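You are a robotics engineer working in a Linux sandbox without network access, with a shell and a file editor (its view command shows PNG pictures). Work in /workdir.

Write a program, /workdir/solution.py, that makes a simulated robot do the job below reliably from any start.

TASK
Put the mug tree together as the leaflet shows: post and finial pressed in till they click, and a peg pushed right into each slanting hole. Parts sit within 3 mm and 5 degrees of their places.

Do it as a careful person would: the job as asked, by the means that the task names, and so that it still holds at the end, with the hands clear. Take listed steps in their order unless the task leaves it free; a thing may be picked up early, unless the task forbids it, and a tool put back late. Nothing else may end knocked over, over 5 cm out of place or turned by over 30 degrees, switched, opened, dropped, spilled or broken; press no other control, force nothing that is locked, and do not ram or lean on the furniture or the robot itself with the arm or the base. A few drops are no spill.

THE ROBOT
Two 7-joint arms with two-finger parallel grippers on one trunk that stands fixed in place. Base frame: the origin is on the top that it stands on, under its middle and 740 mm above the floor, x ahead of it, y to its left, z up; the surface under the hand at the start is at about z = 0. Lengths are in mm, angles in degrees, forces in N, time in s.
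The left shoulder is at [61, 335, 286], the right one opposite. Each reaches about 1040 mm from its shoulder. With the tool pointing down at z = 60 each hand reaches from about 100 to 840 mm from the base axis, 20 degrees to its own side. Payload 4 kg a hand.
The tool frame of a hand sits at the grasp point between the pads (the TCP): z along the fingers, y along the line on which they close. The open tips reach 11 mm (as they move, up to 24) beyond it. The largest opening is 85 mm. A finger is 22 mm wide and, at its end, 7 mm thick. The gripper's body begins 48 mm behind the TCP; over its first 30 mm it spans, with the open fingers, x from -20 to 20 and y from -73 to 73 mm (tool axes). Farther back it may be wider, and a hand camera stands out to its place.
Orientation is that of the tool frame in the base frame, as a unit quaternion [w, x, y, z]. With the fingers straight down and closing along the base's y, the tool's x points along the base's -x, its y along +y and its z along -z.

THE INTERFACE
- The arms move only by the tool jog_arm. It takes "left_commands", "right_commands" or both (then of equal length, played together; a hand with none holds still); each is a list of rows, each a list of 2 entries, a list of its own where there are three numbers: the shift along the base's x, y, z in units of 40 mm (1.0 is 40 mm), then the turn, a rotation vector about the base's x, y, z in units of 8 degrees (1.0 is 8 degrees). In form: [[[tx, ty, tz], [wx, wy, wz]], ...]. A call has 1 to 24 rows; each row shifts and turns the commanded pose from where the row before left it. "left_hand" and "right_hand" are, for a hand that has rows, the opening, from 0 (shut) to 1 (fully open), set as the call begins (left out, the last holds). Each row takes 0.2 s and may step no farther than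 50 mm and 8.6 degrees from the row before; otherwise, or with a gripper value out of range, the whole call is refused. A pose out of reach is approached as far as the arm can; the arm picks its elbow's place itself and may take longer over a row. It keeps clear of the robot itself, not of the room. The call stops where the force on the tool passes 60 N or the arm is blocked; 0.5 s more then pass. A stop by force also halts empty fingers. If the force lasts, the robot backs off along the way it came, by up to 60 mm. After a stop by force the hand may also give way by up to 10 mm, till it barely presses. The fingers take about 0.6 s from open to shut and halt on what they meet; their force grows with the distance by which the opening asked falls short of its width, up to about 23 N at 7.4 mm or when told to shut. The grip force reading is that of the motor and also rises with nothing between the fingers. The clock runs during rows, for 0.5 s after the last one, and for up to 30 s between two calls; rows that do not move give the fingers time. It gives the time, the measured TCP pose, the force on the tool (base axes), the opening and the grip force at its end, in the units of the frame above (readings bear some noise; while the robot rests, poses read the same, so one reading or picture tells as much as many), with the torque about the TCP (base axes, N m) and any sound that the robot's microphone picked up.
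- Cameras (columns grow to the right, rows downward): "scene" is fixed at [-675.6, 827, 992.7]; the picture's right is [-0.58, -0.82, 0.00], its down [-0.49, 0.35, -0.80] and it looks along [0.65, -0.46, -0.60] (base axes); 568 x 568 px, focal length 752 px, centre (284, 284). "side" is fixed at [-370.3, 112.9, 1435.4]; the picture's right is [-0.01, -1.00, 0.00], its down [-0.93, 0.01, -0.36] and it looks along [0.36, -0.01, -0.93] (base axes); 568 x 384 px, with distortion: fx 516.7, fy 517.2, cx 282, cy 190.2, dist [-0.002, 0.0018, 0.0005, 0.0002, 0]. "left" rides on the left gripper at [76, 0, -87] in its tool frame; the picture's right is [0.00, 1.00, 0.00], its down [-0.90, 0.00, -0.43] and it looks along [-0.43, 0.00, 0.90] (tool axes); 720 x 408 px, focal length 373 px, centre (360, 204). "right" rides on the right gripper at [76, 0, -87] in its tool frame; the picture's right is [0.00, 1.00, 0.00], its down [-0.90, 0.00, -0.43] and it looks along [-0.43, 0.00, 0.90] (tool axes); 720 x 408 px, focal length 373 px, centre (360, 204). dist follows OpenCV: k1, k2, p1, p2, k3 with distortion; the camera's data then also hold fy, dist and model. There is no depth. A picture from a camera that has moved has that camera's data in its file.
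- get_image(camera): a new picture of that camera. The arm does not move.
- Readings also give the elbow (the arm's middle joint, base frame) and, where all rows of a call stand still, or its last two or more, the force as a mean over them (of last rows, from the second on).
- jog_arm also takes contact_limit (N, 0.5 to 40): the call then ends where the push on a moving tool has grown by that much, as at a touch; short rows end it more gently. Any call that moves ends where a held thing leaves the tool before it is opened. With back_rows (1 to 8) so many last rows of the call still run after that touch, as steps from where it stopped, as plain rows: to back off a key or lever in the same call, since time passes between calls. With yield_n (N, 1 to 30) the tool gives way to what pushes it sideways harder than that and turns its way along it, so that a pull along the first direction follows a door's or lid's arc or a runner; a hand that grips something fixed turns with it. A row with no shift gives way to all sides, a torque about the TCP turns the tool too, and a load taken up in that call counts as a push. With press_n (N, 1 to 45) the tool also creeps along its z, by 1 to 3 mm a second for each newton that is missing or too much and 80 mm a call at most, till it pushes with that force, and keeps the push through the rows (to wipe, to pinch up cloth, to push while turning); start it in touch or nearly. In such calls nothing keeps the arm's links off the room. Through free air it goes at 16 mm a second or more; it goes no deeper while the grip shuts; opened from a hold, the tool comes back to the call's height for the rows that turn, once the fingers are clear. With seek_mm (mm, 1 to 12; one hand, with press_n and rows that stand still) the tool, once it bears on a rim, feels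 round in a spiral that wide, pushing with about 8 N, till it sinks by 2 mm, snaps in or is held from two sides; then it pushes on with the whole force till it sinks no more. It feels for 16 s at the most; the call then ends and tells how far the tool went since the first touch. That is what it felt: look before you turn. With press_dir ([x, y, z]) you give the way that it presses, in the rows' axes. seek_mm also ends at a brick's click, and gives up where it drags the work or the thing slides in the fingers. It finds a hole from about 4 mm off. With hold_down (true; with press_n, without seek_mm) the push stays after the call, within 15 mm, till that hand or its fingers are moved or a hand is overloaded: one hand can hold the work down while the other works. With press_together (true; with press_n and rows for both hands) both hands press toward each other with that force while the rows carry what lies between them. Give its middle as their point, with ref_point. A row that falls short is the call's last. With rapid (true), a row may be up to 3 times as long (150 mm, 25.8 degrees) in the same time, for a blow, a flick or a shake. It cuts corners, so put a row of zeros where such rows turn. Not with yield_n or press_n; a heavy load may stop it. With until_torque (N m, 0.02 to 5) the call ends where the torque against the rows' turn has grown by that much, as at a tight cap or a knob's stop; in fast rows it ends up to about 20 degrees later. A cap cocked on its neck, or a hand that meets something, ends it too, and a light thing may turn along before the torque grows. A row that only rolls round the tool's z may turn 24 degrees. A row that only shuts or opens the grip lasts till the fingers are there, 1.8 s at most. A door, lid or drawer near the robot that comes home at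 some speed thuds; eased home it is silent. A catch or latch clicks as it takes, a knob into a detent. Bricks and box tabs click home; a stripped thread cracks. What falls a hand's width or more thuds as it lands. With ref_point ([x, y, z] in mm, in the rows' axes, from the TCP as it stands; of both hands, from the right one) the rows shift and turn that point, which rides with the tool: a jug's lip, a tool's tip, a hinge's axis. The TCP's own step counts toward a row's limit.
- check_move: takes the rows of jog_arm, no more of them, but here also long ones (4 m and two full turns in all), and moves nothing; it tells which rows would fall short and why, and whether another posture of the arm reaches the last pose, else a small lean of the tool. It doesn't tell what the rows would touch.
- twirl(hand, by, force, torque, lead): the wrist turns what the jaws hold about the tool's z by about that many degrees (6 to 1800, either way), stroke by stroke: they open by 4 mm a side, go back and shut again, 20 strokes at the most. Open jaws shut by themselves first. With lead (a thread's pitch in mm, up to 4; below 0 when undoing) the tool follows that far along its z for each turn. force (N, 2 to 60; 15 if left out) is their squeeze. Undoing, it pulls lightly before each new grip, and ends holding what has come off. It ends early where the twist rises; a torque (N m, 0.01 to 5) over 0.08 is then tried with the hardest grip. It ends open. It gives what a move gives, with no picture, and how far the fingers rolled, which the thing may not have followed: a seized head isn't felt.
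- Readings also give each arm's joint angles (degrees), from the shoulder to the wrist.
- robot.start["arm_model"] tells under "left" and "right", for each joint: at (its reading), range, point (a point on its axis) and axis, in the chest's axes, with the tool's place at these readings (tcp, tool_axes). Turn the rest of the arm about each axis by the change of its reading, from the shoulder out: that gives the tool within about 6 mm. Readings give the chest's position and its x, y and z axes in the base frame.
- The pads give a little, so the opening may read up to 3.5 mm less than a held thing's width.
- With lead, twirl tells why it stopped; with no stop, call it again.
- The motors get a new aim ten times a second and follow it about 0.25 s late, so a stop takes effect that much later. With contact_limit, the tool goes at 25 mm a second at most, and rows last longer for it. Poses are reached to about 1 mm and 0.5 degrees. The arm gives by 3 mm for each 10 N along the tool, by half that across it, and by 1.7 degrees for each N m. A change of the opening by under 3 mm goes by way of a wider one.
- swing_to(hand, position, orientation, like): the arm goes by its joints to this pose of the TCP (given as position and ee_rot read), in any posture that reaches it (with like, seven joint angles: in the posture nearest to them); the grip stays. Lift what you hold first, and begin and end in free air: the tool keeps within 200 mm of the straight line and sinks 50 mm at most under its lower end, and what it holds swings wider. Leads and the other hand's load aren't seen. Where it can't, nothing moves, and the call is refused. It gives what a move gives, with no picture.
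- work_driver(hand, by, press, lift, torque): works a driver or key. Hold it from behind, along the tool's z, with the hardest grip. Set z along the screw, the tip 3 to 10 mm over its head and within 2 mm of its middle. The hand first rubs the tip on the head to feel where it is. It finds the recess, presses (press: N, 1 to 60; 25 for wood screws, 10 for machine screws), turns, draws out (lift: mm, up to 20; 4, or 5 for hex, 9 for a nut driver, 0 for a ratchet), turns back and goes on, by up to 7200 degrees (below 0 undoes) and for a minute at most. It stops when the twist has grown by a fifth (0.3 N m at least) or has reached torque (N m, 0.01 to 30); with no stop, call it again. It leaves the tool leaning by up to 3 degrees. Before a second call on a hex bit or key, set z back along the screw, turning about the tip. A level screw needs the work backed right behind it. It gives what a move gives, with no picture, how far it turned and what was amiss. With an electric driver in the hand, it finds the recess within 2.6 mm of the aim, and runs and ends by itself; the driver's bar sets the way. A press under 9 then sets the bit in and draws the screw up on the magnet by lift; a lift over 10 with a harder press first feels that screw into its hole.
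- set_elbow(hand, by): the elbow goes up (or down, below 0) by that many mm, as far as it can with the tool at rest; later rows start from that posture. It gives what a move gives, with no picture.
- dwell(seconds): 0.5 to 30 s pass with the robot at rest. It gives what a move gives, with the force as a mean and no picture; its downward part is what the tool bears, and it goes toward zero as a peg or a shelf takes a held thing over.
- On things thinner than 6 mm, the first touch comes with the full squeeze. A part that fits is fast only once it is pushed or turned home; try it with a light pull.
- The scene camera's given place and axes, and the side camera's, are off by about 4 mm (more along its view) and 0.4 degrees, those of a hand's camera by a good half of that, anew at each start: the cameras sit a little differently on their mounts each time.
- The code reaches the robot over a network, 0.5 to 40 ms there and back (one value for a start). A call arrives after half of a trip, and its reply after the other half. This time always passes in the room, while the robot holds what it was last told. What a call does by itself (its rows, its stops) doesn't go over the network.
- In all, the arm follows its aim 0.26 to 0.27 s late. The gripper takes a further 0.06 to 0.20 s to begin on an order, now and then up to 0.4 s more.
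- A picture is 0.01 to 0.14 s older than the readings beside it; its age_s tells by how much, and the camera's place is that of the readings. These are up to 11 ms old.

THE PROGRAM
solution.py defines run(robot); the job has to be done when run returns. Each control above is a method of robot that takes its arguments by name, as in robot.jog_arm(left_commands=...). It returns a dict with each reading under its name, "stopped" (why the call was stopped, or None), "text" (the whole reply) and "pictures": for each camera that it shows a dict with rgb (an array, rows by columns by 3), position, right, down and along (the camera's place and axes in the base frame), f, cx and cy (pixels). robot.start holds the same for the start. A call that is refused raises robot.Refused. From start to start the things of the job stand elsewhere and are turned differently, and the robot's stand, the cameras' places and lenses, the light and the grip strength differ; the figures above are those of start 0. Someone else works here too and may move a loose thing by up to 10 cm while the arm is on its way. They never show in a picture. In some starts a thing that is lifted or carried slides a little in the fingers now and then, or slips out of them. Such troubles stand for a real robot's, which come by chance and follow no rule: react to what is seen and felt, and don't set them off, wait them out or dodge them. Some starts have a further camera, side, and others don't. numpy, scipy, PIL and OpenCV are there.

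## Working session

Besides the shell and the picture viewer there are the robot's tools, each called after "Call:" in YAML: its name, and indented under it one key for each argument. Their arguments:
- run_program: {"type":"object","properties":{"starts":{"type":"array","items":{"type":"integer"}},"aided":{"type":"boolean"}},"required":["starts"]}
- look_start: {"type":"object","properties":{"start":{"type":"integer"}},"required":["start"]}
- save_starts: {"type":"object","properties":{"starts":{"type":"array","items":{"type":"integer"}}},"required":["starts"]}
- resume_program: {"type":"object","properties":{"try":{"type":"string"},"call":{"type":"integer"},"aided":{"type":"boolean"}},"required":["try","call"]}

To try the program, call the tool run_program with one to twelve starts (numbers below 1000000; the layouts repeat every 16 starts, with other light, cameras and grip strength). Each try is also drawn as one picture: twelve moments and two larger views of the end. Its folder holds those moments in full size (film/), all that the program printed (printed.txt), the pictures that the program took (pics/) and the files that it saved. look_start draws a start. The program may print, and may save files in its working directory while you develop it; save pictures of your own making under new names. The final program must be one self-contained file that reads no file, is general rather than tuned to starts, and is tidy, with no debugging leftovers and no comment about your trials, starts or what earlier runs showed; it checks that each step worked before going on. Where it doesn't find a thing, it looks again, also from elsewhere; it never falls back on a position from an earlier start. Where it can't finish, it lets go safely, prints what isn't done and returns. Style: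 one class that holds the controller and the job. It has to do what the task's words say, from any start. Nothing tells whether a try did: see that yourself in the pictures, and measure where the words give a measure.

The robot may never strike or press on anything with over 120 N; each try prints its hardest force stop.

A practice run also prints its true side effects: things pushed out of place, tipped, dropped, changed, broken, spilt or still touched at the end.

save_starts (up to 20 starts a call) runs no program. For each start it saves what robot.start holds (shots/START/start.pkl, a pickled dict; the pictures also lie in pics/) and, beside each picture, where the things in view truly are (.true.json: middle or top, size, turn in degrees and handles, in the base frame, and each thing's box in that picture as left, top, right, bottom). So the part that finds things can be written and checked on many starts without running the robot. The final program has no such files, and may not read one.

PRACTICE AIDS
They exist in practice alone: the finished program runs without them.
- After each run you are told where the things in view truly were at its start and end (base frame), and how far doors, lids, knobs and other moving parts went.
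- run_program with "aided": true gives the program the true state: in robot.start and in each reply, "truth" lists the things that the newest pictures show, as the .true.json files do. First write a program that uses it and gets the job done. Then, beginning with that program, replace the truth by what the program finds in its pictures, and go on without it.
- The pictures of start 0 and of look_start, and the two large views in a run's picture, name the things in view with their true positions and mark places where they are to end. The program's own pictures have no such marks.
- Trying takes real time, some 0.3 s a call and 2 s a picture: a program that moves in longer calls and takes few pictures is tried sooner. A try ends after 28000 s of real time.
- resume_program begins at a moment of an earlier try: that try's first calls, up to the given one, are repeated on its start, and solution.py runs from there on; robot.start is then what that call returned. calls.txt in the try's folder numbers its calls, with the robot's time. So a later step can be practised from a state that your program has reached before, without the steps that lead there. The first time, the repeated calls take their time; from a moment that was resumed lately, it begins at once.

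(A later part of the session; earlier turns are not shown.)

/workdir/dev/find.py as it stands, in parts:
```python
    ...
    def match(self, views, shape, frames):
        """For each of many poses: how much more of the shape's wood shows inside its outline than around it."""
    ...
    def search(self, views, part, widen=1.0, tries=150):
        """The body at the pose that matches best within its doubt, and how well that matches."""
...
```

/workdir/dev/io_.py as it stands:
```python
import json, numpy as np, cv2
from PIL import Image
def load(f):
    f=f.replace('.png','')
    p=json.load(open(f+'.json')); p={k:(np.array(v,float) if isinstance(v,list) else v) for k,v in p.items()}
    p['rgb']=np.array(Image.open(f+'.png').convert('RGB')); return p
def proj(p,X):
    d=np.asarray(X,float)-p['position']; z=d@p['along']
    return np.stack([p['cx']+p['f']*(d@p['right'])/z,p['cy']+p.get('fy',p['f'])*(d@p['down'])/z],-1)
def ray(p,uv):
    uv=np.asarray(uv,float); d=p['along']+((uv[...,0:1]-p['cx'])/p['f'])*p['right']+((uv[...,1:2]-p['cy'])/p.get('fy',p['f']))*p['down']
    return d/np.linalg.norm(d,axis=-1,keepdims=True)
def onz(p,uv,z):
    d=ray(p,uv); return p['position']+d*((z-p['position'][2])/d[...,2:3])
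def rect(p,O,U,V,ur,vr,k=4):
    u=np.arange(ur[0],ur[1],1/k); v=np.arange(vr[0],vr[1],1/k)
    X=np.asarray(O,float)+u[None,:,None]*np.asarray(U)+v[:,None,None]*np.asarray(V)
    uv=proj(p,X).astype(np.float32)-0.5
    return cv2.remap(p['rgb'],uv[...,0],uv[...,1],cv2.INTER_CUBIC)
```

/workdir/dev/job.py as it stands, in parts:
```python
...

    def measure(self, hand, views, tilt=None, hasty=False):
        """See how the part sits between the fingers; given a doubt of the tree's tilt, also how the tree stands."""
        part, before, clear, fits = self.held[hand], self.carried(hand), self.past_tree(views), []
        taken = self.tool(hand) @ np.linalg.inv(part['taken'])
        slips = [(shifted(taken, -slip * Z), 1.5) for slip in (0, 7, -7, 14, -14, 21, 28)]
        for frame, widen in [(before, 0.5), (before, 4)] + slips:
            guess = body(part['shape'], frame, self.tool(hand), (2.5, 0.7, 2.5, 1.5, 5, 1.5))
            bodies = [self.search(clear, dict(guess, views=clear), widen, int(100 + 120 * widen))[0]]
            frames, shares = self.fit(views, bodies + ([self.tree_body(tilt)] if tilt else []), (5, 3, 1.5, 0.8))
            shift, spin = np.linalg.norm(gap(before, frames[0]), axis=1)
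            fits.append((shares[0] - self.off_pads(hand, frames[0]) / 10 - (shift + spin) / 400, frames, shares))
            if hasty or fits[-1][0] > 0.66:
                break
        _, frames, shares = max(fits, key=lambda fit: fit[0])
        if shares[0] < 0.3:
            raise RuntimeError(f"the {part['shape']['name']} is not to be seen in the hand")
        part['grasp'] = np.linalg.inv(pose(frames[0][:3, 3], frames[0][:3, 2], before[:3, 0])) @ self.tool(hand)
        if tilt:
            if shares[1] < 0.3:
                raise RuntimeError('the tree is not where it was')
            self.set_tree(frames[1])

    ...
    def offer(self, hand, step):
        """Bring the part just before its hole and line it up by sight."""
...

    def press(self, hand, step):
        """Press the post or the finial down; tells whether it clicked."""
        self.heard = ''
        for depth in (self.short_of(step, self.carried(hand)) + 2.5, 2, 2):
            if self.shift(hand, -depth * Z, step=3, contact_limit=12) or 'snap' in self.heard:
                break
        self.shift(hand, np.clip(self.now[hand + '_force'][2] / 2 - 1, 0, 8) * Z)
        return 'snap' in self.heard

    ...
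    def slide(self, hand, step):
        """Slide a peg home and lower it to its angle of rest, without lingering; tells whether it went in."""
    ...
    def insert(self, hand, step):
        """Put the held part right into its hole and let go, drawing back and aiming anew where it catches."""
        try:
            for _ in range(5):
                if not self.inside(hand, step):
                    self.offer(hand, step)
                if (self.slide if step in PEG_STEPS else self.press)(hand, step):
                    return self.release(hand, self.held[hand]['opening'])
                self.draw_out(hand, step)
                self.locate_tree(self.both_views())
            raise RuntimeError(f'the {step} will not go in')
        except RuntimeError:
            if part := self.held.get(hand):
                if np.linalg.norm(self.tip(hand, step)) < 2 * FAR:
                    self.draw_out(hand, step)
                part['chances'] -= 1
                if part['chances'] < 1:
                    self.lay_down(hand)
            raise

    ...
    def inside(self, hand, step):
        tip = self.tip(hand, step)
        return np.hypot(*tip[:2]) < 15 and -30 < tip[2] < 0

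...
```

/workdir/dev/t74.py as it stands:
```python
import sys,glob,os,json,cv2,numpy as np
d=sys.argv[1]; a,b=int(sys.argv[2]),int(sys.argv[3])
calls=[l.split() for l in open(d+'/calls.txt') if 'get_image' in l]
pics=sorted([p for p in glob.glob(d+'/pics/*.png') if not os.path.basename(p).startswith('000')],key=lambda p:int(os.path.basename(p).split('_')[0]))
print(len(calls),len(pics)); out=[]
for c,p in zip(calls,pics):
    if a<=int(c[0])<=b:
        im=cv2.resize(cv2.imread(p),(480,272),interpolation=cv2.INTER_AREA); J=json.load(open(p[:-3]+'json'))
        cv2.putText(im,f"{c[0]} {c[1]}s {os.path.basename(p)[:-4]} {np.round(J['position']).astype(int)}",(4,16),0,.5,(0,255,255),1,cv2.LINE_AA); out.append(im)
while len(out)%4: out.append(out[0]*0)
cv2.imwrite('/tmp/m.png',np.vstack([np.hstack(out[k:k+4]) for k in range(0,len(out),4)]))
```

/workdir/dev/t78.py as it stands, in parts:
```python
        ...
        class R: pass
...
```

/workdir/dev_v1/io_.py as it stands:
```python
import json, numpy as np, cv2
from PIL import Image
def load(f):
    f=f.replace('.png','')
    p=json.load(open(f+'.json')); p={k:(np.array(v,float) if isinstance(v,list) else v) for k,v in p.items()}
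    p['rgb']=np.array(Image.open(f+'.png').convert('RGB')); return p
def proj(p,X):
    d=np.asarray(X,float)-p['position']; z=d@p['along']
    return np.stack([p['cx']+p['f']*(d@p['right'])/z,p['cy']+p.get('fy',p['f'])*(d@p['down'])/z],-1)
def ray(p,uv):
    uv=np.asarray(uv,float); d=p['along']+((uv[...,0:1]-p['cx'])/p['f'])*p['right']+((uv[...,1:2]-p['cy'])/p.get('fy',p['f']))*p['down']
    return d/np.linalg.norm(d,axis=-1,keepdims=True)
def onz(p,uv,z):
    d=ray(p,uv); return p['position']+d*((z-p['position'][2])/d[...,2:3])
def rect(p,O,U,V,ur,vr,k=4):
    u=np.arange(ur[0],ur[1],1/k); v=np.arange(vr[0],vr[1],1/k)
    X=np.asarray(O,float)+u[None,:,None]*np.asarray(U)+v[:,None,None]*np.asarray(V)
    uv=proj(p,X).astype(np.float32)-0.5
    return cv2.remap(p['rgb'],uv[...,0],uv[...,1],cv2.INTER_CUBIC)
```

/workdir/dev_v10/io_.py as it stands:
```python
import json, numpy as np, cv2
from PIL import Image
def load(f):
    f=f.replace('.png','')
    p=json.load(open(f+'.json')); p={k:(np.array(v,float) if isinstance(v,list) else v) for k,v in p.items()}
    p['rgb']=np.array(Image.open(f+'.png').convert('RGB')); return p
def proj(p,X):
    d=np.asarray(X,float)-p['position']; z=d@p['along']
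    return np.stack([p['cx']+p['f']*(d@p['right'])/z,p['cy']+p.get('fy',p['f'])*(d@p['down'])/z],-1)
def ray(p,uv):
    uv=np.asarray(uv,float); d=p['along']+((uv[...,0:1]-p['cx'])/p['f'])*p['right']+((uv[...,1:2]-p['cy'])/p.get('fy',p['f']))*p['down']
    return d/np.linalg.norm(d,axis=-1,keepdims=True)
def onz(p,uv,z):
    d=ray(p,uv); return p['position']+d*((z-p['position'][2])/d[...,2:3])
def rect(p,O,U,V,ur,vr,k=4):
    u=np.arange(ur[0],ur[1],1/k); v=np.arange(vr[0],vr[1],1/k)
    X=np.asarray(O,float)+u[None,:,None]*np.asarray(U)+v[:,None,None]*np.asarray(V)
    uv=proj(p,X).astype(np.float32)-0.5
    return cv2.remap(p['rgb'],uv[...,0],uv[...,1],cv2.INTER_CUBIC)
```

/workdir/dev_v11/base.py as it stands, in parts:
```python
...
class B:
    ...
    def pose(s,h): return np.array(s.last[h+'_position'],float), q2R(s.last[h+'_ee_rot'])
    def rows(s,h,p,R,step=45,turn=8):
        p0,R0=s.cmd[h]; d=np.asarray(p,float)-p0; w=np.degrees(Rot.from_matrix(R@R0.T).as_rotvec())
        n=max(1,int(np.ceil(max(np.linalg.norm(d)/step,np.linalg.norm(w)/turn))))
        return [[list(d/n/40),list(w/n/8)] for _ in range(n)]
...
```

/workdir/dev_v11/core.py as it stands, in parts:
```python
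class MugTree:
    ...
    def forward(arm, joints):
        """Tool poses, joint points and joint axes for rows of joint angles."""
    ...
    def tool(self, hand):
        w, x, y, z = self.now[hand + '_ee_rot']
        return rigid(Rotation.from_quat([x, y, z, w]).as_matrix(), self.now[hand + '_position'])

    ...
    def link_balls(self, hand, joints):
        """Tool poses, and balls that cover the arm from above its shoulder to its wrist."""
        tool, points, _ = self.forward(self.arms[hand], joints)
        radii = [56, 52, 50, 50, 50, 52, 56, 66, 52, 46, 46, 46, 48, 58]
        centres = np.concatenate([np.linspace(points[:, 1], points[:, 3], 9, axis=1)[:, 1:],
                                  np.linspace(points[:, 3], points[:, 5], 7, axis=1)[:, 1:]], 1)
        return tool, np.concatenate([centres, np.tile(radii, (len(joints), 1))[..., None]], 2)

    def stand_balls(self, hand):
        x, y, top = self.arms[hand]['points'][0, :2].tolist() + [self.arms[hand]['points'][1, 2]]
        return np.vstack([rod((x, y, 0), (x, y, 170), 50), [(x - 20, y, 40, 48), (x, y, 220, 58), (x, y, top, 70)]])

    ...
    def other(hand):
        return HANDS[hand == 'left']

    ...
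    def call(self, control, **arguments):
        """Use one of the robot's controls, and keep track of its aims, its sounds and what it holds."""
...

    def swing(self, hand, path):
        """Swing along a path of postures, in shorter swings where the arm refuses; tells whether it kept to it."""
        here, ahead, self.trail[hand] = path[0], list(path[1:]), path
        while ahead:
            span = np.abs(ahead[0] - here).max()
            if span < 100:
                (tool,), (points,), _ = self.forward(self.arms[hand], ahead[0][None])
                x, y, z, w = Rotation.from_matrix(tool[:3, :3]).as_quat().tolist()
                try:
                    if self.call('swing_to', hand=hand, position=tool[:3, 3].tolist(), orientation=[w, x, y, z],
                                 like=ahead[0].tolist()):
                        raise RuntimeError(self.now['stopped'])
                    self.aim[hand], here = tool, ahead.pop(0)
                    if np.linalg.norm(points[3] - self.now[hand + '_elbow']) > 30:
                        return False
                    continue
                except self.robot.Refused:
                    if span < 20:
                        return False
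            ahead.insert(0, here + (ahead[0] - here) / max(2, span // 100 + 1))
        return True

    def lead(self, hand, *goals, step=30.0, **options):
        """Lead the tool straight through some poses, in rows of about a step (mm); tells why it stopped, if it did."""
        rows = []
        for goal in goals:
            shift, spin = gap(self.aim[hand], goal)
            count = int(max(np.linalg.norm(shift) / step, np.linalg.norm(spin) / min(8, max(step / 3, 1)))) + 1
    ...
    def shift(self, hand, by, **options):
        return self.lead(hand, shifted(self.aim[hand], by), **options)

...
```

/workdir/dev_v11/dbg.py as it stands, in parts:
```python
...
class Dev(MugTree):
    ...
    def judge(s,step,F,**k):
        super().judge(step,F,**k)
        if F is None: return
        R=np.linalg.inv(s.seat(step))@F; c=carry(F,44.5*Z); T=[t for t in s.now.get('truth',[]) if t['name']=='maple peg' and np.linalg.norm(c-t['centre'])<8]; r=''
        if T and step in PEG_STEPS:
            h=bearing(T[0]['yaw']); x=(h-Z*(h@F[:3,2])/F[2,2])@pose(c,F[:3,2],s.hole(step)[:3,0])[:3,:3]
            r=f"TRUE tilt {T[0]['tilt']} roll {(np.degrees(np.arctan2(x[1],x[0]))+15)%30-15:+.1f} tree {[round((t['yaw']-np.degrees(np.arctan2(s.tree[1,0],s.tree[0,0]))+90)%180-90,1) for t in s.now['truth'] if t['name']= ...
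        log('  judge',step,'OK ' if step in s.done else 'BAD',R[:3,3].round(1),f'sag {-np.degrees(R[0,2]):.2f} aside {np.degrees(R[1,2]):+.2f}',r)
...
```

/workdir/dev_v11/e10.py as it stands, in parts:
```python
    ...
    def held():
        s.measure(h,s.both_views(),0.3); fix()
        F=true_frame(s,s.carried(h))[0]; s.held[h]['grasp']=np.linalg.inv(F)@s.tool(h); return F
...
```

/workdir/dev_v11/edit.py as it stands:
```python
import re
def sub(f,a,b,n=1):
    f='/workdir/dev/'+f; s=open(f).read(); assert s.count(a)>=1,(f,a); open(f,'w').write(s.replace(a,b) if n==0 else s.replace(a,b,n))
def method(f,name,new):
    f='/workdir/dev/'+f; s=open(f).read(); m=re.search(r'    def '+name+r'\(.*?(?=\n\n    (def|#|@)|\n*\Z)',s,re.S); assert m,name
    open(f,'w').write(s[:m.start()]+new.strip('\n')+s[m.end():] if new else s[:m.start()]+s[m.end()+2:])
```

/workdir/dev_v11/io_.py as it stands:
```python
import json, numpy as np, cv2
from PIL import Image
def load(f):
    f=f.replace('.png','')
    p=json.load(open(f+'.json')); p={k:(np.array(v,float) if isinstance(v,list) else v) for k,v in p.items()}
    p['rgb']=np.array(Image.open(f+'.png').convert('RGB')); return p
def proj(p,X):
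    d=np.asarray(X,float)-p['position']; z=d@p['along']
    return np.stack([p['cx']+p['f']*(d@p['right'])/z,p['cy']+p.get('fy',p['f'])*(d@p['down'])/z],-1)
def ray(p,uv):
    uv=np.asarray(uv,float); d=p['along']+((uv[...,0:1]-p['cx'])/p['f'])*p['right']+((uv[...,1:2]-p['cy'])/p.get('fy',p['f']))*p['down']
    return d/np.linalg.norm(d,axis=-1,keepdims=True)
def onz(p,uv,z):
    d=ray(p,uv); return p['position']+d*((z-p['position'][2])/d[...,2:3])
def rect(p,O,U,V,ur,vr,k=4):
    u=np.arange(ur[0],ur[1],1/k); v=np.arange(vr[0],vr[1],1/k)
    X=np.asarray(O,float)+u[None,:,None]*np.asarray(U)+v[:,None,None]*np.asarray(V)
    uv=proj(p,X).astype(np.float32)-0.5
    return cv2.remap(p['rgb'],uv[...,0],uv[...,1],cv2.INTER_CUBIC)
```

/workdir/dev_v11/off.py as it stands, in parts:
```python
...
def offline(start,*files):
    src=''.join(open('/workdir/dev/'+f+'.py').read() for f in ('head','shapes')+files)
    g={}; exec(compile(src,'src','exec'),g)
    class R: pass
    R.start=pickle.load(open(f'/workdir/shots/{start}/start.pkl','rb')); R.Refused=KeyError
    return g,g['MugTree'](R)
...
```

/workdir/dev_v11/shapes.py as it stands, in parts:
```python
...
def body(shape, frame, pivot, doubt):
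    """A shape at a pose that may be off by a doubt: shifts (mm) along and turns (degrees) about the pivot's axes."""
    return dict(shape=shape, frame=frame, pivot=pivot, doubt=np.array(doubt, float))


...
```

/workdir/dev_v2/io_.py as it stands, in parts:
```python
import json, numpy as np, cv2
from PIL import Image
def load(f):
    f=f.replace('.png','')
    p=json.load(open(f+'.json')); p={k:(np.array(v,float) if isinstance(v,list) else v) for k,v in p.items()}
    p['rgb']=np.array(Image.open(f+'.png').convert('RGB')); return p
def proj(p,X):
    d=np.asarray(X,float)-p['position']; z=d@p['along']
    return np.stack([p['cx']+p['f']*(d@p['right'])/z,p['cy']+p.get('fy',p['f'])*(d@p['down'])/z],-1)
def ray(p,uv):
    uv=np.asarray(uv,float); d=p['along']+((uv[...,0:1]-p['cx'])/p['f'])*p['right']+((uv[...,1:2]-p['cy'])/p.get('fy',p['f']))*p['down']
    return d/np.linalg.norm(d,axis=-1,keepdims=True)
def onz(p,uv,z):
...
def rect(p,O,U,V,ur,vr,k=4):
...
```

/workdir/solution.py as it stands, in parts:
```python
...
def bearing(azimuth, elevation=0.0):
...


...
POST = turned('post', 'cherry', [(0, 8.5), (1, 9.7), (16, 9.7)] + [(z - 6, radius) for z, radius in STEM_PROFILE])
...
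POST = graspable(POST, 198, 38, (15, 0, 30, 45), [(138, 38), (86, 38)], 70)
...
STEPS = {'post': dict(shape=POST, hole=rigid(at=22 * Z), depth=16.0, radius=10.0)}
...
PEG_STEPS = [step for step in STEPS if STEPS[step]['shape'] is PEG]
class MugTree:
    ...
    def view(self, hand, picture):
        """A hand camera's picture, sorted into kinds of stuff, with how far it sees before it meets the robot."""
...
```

```bash
cd /workdir && cat > dev/var.py <<'EOF'
v11,v12=(open(f'/workdir/final_v{k}.py').read() for k in (11,12))
def rep(s,a,b): assert a in s,a; return s.replace(a,b)
A="            guess = body(part['shape'], frame, self.tool(hand), (2.5, 0.7, 2.5, 1.5, 5, 1.5))\n"
def tight(y,r): return rep(v12,A,f"""            local = np.linalg.inv(self.tool(hand)) @ frame
            frame = self.tool(hand) @ pose(local[:3, 3] * (1, 0, 1), local[:3, 2] * (1, 0, 1), local[:3, 0])
            guess = body(part['shape'], frame, self.tool(hand), (2.5, {y}, 2.5, {r}, 5, {r}))
""")
VAR=[v12,tight(.25,.25),tight(.15,.12)]
EOF
sed -i 's/    if .-v. in sys.argv: print/    if "-v" in sys.argv or abs(np.array(res)[...,3]).max()>1.3: print/' dev/t78.py
OMP_NUM_THREADS=1 python3 dev/t78.py '04[34579]_*'
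```

```text
043_start108
   | lean -0.57 y -0.1 tip [  +0.3   +1.9 +198.5] | lean -0.49 y -0.1 tip [  +0.6   +1.6 +198.5]
   | lean -0.47 y +0.0 tip [  +0.3   +1.6 +198.5] | lean -0.40 y +0.0 tip [  +0.5   +1.4 +198.4]
   | lean -0.24 y +0.0 tip [  -0.    +0.9 +198.4] | lean -0.21 y +0.0 tip [  +0.2   +0.8 +198.3]
043_start107
   | lean +1.58 y +1.5 tip [  -2.1   -3.9 +194.8] | lean +1.75 y +1.2 tip [  -4.1   -4.8 +197.3]
   | lean +0.34 y +0.2 tip [  +0.4   -1.  +194.3] | lean -0.37 y -0.3 tip [  -1.    +0.9 +199.2]
   | lean +0.05 y +0.0 tip [  +3.4   -0.2 +187.7] X | lean +0.05 y +0.0 tip [  +3.4   -0.2 +187.7]
044_start110
   | lean -0.05 y +0.7 tip [ +52.7   +0.9 +191.2] | lean -0.16 y +1.1 tip [ +52.6   +1.7 +190.8]
   | lean -0.11 y +0.2 tip [ +52.6   +0.6 +191.2] | lean -0.21 y +0.3 tip [ +52.5   +1.1 +191. ]
   | lean -0.08 y +0.1 tip [ +52.5   +0.4 +191.3] | lean -0.14 y +0.2 tip [ +52.3   +0.7 +191. ]
044_start112
   | lean +0.10 y -1.0 tip [ +49.1   -1.3 +183.3] | lean +0.13 y -1.2 tip [ +51.4   -1.6 +188.9]
   | lean +0.17 y -0.2 tip [ +50.8   -0.7 +187.7] | lean +0.25 y -0.3 tip [ +51.5   -1.1 +191. ]
   | lean +0.10 y -0.1 tip [ +50.8   -0.4 +187.6] | lean +0.17 y -0.1 tip [ +51.5   -0.7 +190.9]
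044_start114
   | lean -1.02 y -0.3 tip [  -2.8   +3.2 +197. ] | lean -0.67 y +0.7 tip [  -2.8   +2.9 +196.6]
   | lean -0.47 y +0.0 tip [  -1.2   +1.6 +197.3] | lean -0.40 y +0.2 tip [  -1.5   +1.6 +197.1]
   | lean -0.05 y +0.1 tip [  -0.2   +0.3 +197.5] | lean -0.09 y +0.1 tip [  -0.7   +0.4 +197.4]
045_start123
   | lean -0.76 y -1.1 tip [  -0.6   +1.6 +199.5] | lean -0.83 y -1.2 tip [  -0.6   +1.7 +199.5]
   | lean -0.50 y -0.2 tip [  -0.8   +1.5 +199.5] | lean -0.44 y -0.2 tip [  -0.9   +1.4 +199.7]
   | lean -0.26 y -0.1 tip [  -1.1   +0.8 +199.4] | lean -0.19 y -0.1 tip [  -1.3   +0.6 +199.5]
045_start127
   | lean +0.42 y -0.4 tip [ +50.7   -1.8 +191.1] | lean +0.25 y -0.5 tip [ +50.9   -1.4 +191.2]
   | lean +0.36 y -0.1 tip [ +50.7   -1.4 +191.1] | lean +0.23 y -0.1 tip [ +50.8   -0.9 +191.2]
   | lean +0.21 y -0.1 tip [ +50.7   -0.8 +191.1] | lean +0.15 y -0.0 tip [ +50.8   -0.6 +191.2]
045_start131
   | lean -0.05 y +0.8 tip [+118.4   +0.9  +72.9] | lean -0.03 y +1.3 tip [+118.6   +1.3  +73. ]
   | lean -0.07 y +0.2 tip [+118.3   +0.4  +72.7] | lean -0.09 y +0.4 tip [+118.5   +0.6  +72.8]
   | lean -0.05 y +0.1 tip [+118.3   +0.2  +72.7] | lean -0.05 y +0.1 tip [+118.5   +0.2  +72.8]
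045_start147
   | lean +0.25 y -1.5 tip [+120.    -2.1  +78.7] | lean +0.30 y -1.3 tip [+119.3   -2.   +78.7]
   | lean +0.23 y -0.3 tip [+120.3   -0.9  +78.6] | lean +0.29 y -0.2 tip [+119.7   -1.   +78.7]
   | lean +0.14 y -0.1 tip [+120.4   -0.5  +78.6] | lean +0.15 y -0.1 tip [+119.8   -0.5  +78.7]
047_start20018
   | lean -0.03 y -1.1 tip [ +52.2   -1.  +190.3] | lean +0.05 y -1.3 tip [ +52.6   -1.5 +190.7]
   | lean +0.06 y -0.3 tip [ +52.1   -0.5 +190.4] | lean +0.19 y -0.3 tip [ +52.4   -1.  +190.7]
   | lean +0.05 y -0.1 tip [ +52.1   -0.3 +190.4] | lean +0.13 y -0.2 tip [ +52.3   -0.6 +190.8]
049_start30002
   | lean -1.32 y -2.0 tip [  -4.9   +2.6 +197.5] | lean -1.68 y -2.2 tip [  -6.    +3.5 +196.4]
   | lean -0.53 y -0.4 tip [  -3.4   +1.5 +198.1] | lean -0.81 y -0.4 tip [  -4.3   +2.3 +197.2]
   | lean -0.14 y -0.1 tip [  -2.3   +0.4 +198.3] | lean -0.22 y -0.2 tip [  -2.5   +0.6 +198.2]
0 lean rms/max 0.46 1.75 tip y 1.31 4.79 far-near [3.13 0.37 2.71] [19.43  0.96 15.74]
1 lean rms/max 0.23 0.81 tip y 0.75 2.34 far-near [3.3  0.43 2.24] [20.72  1.89 12.47]
2 lean rms/max 0.11 0.26 tip y 0.38 0.88 far-near [3.27 0.21 2.28] [20.6   0.7  12.63]
```

```bash
cd /workdir && for d in runs/04[34579]_start*; do echo -n "$(basename $d | sed 's/.*start//'):$(grep -c '^> press.*post' $d/log.txt)/$(grep -c '^> press.*finial' $d/log.txt)/$(grep -c '^> slide' $d/log.txt) "; done; echo; cat >> dev/var.py <<'EOF'
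B="dict(guess, views=clear)"
side=lambda s:rep(s,"self.search(clear, "+B,"self.search([v for v in clear if v['hand']!=hand], dict(guess, views=[v for v in clear if v['hand']!=hand])")
VAR=[v12,tight(.15,.12),side(tight(.2,.15))]
EOF
cat >> dev/t78.py <<'EOF'
        T=R[:,k,:,2:].reshape(-1,3); T=T[T[:,2]>183]; E=T-np.where(T[:,:1]>25,(51.2,0,191.3),(0,0,198)); print('   vs ideal',len(E),E.mean(0),E.std(0),abs(E).max(0))
EOF
OMP_NUM_THREADS=1 python3 dev/t78.py '04[34579]_*'
```

```text
100:1/1/7 101:1/1/6 102:1/1/6 105:1/1/7 107:1/1/8 108:1/1/6 111:1/1/7 115:1/1/7 103:1/1/6 104:1/1/6 106:1/1/6 109:1/1/6 110:1/1/6 112:1/1/7 113:1/1/6 114:1/1/6 117:1/1/6 121:1/1/8 123:1/2/8 127:1/1/6 131:1/1/6 137:1/1/10 143:1/1/7 147:1/1/6 20004:1/1/6 20005:1/1/6 20006:1/1/6 20007:1/1/7 20009:1/1/9 20015:1/1/6 20016:1/1/6 20017:1/1/6 20018:1/1/6 20019:1/1/6 20027:1/1/6 20030:1/1/6 30000:1/1/6 30002:11/1/7 30003:1/1/6 30008:1/1/6 
043_start107
   | lean +1.58 y +1.5 tip [  -2.1   -3.9 +194.8] | lean +1.75 y +1.2 tip [  -4.1   -4.8 +197.3]
   | lean +0.05 y +0.0 tip [  +3.4   -0.2 +187.7] X | lean +0.05 y +0.0 tip [  +3.4   -0.2 +187.7]
   | lean +0.05 y -0.0 tip [  -1.9   -0.2 +192.4] | lean +0.07 y -0.0 tip [  -1.5   -0.3 +198.6]
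043_start108
   | lean -0.57 y -0.1 tip [  +0.3   +1.9 +198.5] | lean -0.49 y -0.1 tip [  +0.6   +1.6 +198.5]
   | lean -0.24 y +0.0 tip [  -0.    +0.9 +198.4] | lean -0.21 y +0.0 tip [  +0.2   +0.8 +198.3]
   | lean -0.00 y +0.0 tip [  -0.7   +0.  +198.1] | lean +0.01 y -0.0 tip [  -0.4   -0.1 +197.9]
044_start110
   | lean -0.05 y +0.7 tip [ +52.7   +0.9 +191.2] | lean -0.16 y +1.1 tip [ +52.6   +1.7 +190.8]
   | lean -0.08 y +0.1 tip [ +52.5   +0.4 +191.3] | lean -0.14 y +0.2 tip [ +52.3   +0.7 +191. ]
   | lean -0.05 y +0.0 tip [ +52.2   +0.2 +191.6] | lean -0.06 y +0.0 tip [ +51.9   +0.2 +191.5]
044_start112
   | lean +0.10 y -1.0 tip [ +49.1   -1.3 +183.3] | lean +0.13 y -1.2 tip [ +51.4   -1.6 +188.9]
   | lean +0.10 y -0.1 tip [ +50.8   -0.4 +187.6] | lean +0.17 y -0.1 tip [ +51.5   -0.7 +190.9]
   | lean -0.06 y -0.0 tip [ +51.5   +0.2 +191.1] | lean +0.04 y -0.1 tip [ +52.1   -0.2 +191.3]
044_start114
   | lean -1.02 y -0.3 tip [  -2.8   +3.2 +197. ] | lean -0.67 y +0.7 tip [  -2.8   +2.9 +196.6]
   | lean -0.05 y +0.1 tip [  -0.2   +0.3 +197.5] | lean -0.09 y +0.1 tip [  -0.7   +0.4 +197.4]
   | lean -0.04 y -0.0 tip [  +0.    +0.1 +197.8] | lean -0.01 y +0.0 tip [  -0.3   +0.  +197.7]
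045_start123
   | lean -0.76 y -1.1 tip [  -0.6   +1.6 +199.5] | lean -0.83 y -1.2 tip [  -0.6   +1.7 +199.5]
   | lean -0.26 y -0.1 tip [  -1.1   +0.8 +199.4] | lean -0.19 y -0.1 tip [  -1.3   +0.6 +199.5]
   | lean +0.00 y +0.0 tip [  -1.5   +0.  +199.3] | lean +0.03 y -0.1 tip [  -1.8   -0.2 +199.1]
045_start127
   | lean +0.42 y -0.4 tip [ +50.7   -1.8 +191.1] | lean +0.25 y -0.5 tip [ +50.9   -1.4 +191.2]
   | lean +0.21 y -0.1 tip [ +50.7   -0.8 +191.1] | lean +0.15 y -0.0 tip [ +50.8   -0.6 +191.2]
   | lean +0.02 y +0.0 tip [ +50.4   -0.1 +191.8] | lean +0.05 y -0.0 tip [ +50.6   -0.2 +191.7]
045_start131
   | lean -0.05 y +0.8 tip [+118.4   +0.9  +72.9] | lean -0.03 y +1.3 tip [+118.6   +1.3  +73. ]
   | lean -0.05 y +0.1 tip [+118.3   +0.2  +72.7] | lean -0.05 y +0.1 tip [+118.5   +0.2  +72.8]
   | lean +0.01 y -0.0 tip [+117.9   -0.1  +72.8] | lean +0.01 y +0.0 tip [+117.9   -0.   +73.1]
045_start147
   | lean +0.25 y -1.5 tip [+120.    -2.1  +78.7] | lean +0.30 y -1.3 tip [+119.3   -2.   +78.7]
   | lean +0.14 y -0.1 tip [+120.4   -0.5  +78.6] | lean +0.15 y -0.1 tip [+119.8   -0.5  +78.7]
   | lean +0.02 y -0.1 tip [+120.5   -0.1  +79.4] | lean +0.01 y +0.0 tip [+120.1   -0.   +79.7]
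047_start20018
   | lean -0.03 y -1.1 tip [ +52.2   -1.  +190.3] | lean +0.05 y -1.3 tip [ +52.6   -1.5 +190.7]
   | lean +0.05 y -0.1 tip [ +52.1   -0.3 +190.4] | lean +0.13 y -0.2 tip [ +52.3   -0.6 +190.8]
   | lean +0.09 y +0.0 tip [ +52.    -0.3 +190.5] | lean +0.07 y -0.0 tip [ +52.    -0.3 +191.1]
049_start30002
   | lean -1.32 y -2.0 tip [  -4.9   +2.6 +197.5] | lean -1.68 y -2.2 tip [  -6.    +3.5 +196.4]
   | lean -0.14 y -0.1 tip [  -2.3   +0.4 +198.3] | lean -0.22 y -0.2 tip [  -2.5   +0.6 +198.2]
   | lean +0.01 y -0.0 tip [  -2.3   -0.1 +198.2] | lean +0.02 y -0.0 tip [  -2.4   -0.1 +198.1]
0 lean rms/max 0.46 1.75 tip y 1.31 4.79 far-near [3.13 0.37 2.71] [19.43  0.96 15.74]
   vs ideal 55 [ 0.19 -0.14 -0.86] [4.33 1.46 2.13] [29.77  4.79 10.39]
1 lean rms/max 0.11 0.26 tip y 0.38 0.88 far-near [3.27 0.21 2.28] [20.6   0.7  12.63]
   vs ideal 55 [ 0.56 -0.03 -0.94] [3.99 0.43 2.46] [28.52  0.88 10.3 ]
2 lean rms/max 0.05 0.21 tip y 0.16 0.51 far-near [0.46 0.19 1.04] [2.06 0.54 6.2 ]
   vs ideal 54 [-0.2  -0.08 -0.59] [1.11 0.15 2.28] [ 3.1   0.51 11.71]
```

```bash
cd /workdir && cat > dev/t80.py <<'EOF'
import sys,re; sys.path.insert(0,'dev')
from off import *
from scipy.optimize import least_squares
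S={}; rows=[]; X=[]
for f in sorted(glob.glob(sys.argv[1])):
    st=int(f.split('start')[1].split('/')[0])%16
    if st not in S: S[st]=offline(st,'core','see','find','job')
    g,s=S[st]; last={}; prev=None; op={}
    for l in open(f):
        m=re.match(r'\s+(\d+) (\w+) (\w) .*?t=([\d.]+) (\[.*?\]) F .* o ([\d.]+) q (\[.*?\])',l)
        if not m: prev=None; continue
        n,c,h,t,q=int(m[1]),m[2],{'l':'left','r':'right'}[m[3]],float(m[4]),np.array(eval(m[7]),float); op[h]=float(m[6]); o=s.other(h)
        if c=='swing' and prev and prev[0]==n-1 and prev[2:]==(c,h) and o in last:
            Q=np.linspace(last[h],q,21); T,L=s.link_balls(h,Q); P=T[:,:3,3]; u=P[-1]-P[0]; k=np.clip((P-P[0])@u/max(u@u,1e-6),0,1)
            B=np.concatenate([g['carry'](T,g['hand_balls'](op[h])),L],1).reshape(-1,4); To,Lo=s.link_balls(o,last[o][None])
            F=np.vstack([s.balls['mast'],Lo[0],g['carry'](To[0],g['hand_balls'](op[o])),s.stand_balls(o)])
            w=np.degrees(Rotation.from_matrix(T[1:,:3,:3]@T[:-1,:3,:3].transpose(0,2,1)).magnitude()); v=np.linalg.norm(np.diff(P,axis=0),axis=1)
            X.append([t-prev[1],abs(q-last[h]).max(),w.sum(),v.sum(),w.max()*20,v.max()*20]); rows.append((f[5:-8],n,'bow',round(np.linalg.norm(P-P[0]-k[:,None]*u,axis=1).max()),'self',round((g['cdist'](B[:,:3],F[:,:3])-B[:,3:]-F[:,3]).min()),abs(q-last[h])))
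        last[h]=q; prev=(n,t,c,h)
X=np.array(X)
for a,b in((2,3),(4,5)):
    f=lambda p:X[:,0]-p[0]-np.max([p[1]*X[:,1],p[2]*X[:,a],p[3]*X[:,b]],0)
    p=least_squares(f,[.6,.045,.04,.006],loss='cauchy',f_scale=.1).x; r=f(p); print(p*100,r.std(),np.percentile(r,[0,1,10,50,90,99,100]))
for i in list(np.argsort(-r)[:16])+list(np.argsort(r)[:5]): print(round(r[i],1),X[i].round(1),*rows[i])
print([(round(r[i],1),rows[i][3]) for i in range(len(r)) if rows[i][3]>160]); print([(float(round(r[i],1)),rows[i][5]) for i in range(len(r)) if rows[i][5]<20])
EOF
python3 dev/t80.py 'runs/04[3-9]_*/log.txt' | sed 's/np.float64//g'
```

```text
[  72.43    5.01 -118.76  -29.77] 0.2277109111887902 [-0.83 -0.53 -0.33 -0.03  0.12  0.87  1.97]
[ 72.43   5.01  -1.94 -59.83] 0.22771179029866734 [-0.83 -0.53 -0.33 -0.03  0.12  0.87  1.97]
2.0 [  4.   26.   54.1 278.1  54.3 281.2] 043_start108 395 bow 30 self 273 [26.  2. 21.  7.  2.  9.  7.]
1.7 [  4.3  38.   79.4 331.7  84.2 334.7] 045_start137 183 bow 40 self 168 [38.  1. 35. 21. 16. 20.  1.]
1.6 [  5.1  56.  123.7 229.5 124.7 362.9] 044_start113 191 bow 20 self 232 [45. 17.  8. 20. 24. 18. 56.]
1.5 [  4.   35.   66.8 297.9  67.6 314.3] 047_start20007 291 bow 34 self 237 [35.  4. 32.  7. 11.  2.  2.]
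1.5 [  4.   36.   67.5 318.   69.3 335.3] 047_start20018 258 bow 40 self 273 [36.  3. 34. 14. 10.  9.  4.]
1.3 [  3.8  35.   66.2 306.6  66.9 319.7] 044_start103 270 bow 37 self 272 [35.  4. 30.  7.  8.  3.  0.]
1.3 [  4.1  41.  102.8 279.1 106.7 310.6] 044_start109 329 bow 25 self 153 [41.  2. 40. 17. 26.  8. 16.]
1.2 [  3.9  39.   77.9 303.7  84.2 325.7] 043_start108 261 bow 32 self 172 [39.  1. 38. 22. 22. 16.  7.]
1.2 [  3.1  24.   44.4  57.5  45.4 100.6] 045_start137 203 bow 3 self 55 [ 3.  4.  9.  3. 24. 22. 22.]
1.2 [  5.7  76.   80.8 211.9  83.2 224.8] 044_start103 169 bow 30 self 106 [12. 40. 76. 11.  2. 35. 11.]
1.1 [  3.6  35.   62.7 328.7  62.9 345. ] 044_start104 300 bow 43 self 214 [35.  4. 31.  5.  5.  0.  4.]
1.1 [  5.1  65.  129.  301.4 130.5 333.1] 047_start20027 296 bow 53 self 147 [ 5. 19. 12. 20. 58. 26. 65.]
1.1 [  6.   83.  174.4 333.8 183.2 442.3] 044_start113 269 bow 45 self 36 [82. 24.  6. 17. 24. 24. 83.]
1.1 [  3.6  36.   66.8 286.   69.3 302.6] 047_start20005 27 bow 30 self 273 [36.  3. 34. 12. 16.  7.  6.]
1.1 [  4.2  48.   75.3 298.3  84.3 364.3] 045_start137 204 bow 26 self 22 [ 8.  7. 16.  6. 44. 43. 48.]
1.1 [  5.4  72.  124.8 189.2 127.7 238.7] 045_start121 237 bow 37 self 64 [20. 34.  1. 21. 50. 20. 72.]
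-0.8 [  4.4  90.  103.9 328.2 107.1 427.2] 047_start20027 320 bow 43 self 107 [90.  5.  2. 23. 22.  3.  7.]
-0.7 [  4.6  92.  211.5 713.5 218.  808. ] 049_start30000 374 bow 204 self 43 [79. 27. 92.  2. 23. 12. 48.]
-0.7 [  3.7  73.   69.3 334.9  70.7 363.2] 043_start102 223 bow 44 self 272 [73.  5.  2. 16.  9.  9.  3.]
-0.6 [  5.1 100.  141.9 460.1 154.  565.1] 047_start20005 240 bow 84 self 70 [100.   3.   3.  28.  28.  39.  24.]
-0.6 [  4.9  96.  118.7 574.3 119.2 629.4] 047_start20019 253 bow 121 self 217 [96. 36.  6. 12.  2.  8. 13.]
[((-0.5), 194), ((0.0), 228), ((0.1), 209), ((0.1), 162), ((-0.0), 221), ((0.2), 215), ((0.2), 229), ((-0.3), 259), ((-0.3), 191), ((-0.6), 201), ((-0.6), 204), ((-0.2), 177), ((-0.7), 204), ((0.2), 231), ((-0.1), 270), ((0.1), 182), ((-0.0), 186), ((0.9), 334)]
[(-0.1, 11), (0.0, 19), (-0.0, 16), (-0.0, 8), (-0.2, 10), (0.0, 17), (-0.0, 15), (-0.1, 19), (0.0, 10), (-0.1, 17), (-0.3, 17), (-0.3, 19), (0.1, 15), (-0.2, 14)]
```

```bash
cd /workdir && python3 - <<'EOF'
import sys; sys.path.insert(0,'dev')
from edit import *
method('core.py','swing','''
    def swing(self, hand, path):
        """Swing along a path of postures; tells whether the arm kept to it.

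        A swing is split where the arm refuses it, or where it bows out or dips so far that the arm would cut across."""
        here, ahead, self.trail[hand] = path[0], list(path[1:]), path
        while ahead:
            tools, points, _ = self.forward(self.arms[hand], np.linspace(here, ahead[0], 15))
            span, track = np.abs(ahead[0] - here).max(), tools[:, :3, 3]
            bow = cdist(track, np.linspace(track[0], track[-1], 50)).min(1).max()
            dip = track[[0, -1], 2].min() - track[:, 2].min()
            if span < 100 and bow < 110 and dip < 35:
                x, y, z, w = Rotation.from_matrix(tools[-1, :3, :3]).as_quat().tolist()
                try:
                    if self.call('swing_to', hand=hand, position=track[-1].tolist(), orientation=[w, x, y, z],
                                 like=ahead[0].tolist()):
                        raise RuntimeError(self.now['stopped'])
                    self.aim[hand], here = tools[-1], ahead.pop(0)
                    if np.linalg.norm(points[-1, 3] - self.now[hand + '_elbow']) > 30:
                        return False
                    continue
                except self.robot.Refused:
                    if span < 20:
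                        return False
            ahead.insert(0, here + (ahead[0] - here) / max(2, span // 100 + 1))
        return True
''')
sub('job.py','''    def measure(self, hand, views''','''    def held_body(self, hand, frame, views):
        """The held part near a pose, with the views to find it in.

        The pads hold the post square between them. Its own hand sees little of it, so a view from the side is best."""
        shape, tool = self.held[hand]['shape'], self.tool(hand)
        if shape is POST and (side_views := [view for view in views if view['hand'] != hand]):
            local = (np.linalg.inv(tool) @ frame)[:3]
            squared = tool @ pose(local[:, 3] * (1, 0, 1), local[:, 2] * (1, 0, 1), local[:, 0])
            return dict(body(shape, squared, tool, (2.5, 0.2, 2.5, 0.15, 5, 0.15)), views=side_views)
        return dict(body(shape, frame, tool, (2.5, 0.7, 2.5, 1.5, 5, 1.5)), views=views)

    def measure(self, hand, views''')
sub('job.py','''            guess = body(part['shape'], frame, self.tool(hand), (2.5, 0.7, 2.5, 1.5, 5, 1.5))
            bodies = [self.search(clear, dict(guess, views=clear), widen, int(100 + 120 * widen))[0]]
''','''            guess = self.held_body(hand, frame, clear)
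            bodies = [self.search(guess['views'], guess, widen, int(100 + 120 * widen))[0]]
''')
sub('job.py','''    def press(self, hand, step):
        """Press the post or the finial down; tells whether it clicked."""
        self.heard = ''
''','''    def press(self, hand, step, misses):
        """Press the post or the finial down, a little to one side after some misses; tells whether it clicked."""
        if misses > 1:
            self.shift(hand, 0.25 * STEPS[step]['radius'] * bearing(120 * misses))
        self.heard = ''
''')
sub('job.py','''            for _ in range(5):
                if not self.inside(hand, step):
                    self.offer(hand, step)
                if (self.slide if step in PEG_STEPS else self.press)(hand, step):
''','''            for misses in range(5):
                if not self.inside(hand, step):
                    self.offer(hand, step)
                if self.slide(hand, step) if step in PEG_STEPS else self.press(hand, step, misses):
''')
EOF
./mk.sh final && cp solution.py final_v13.py && awk 'length>120' solution.py; ./mk.sh ck; python3 dev/t74.py runs/048_start30008 440 640
```

```text
209 209
```

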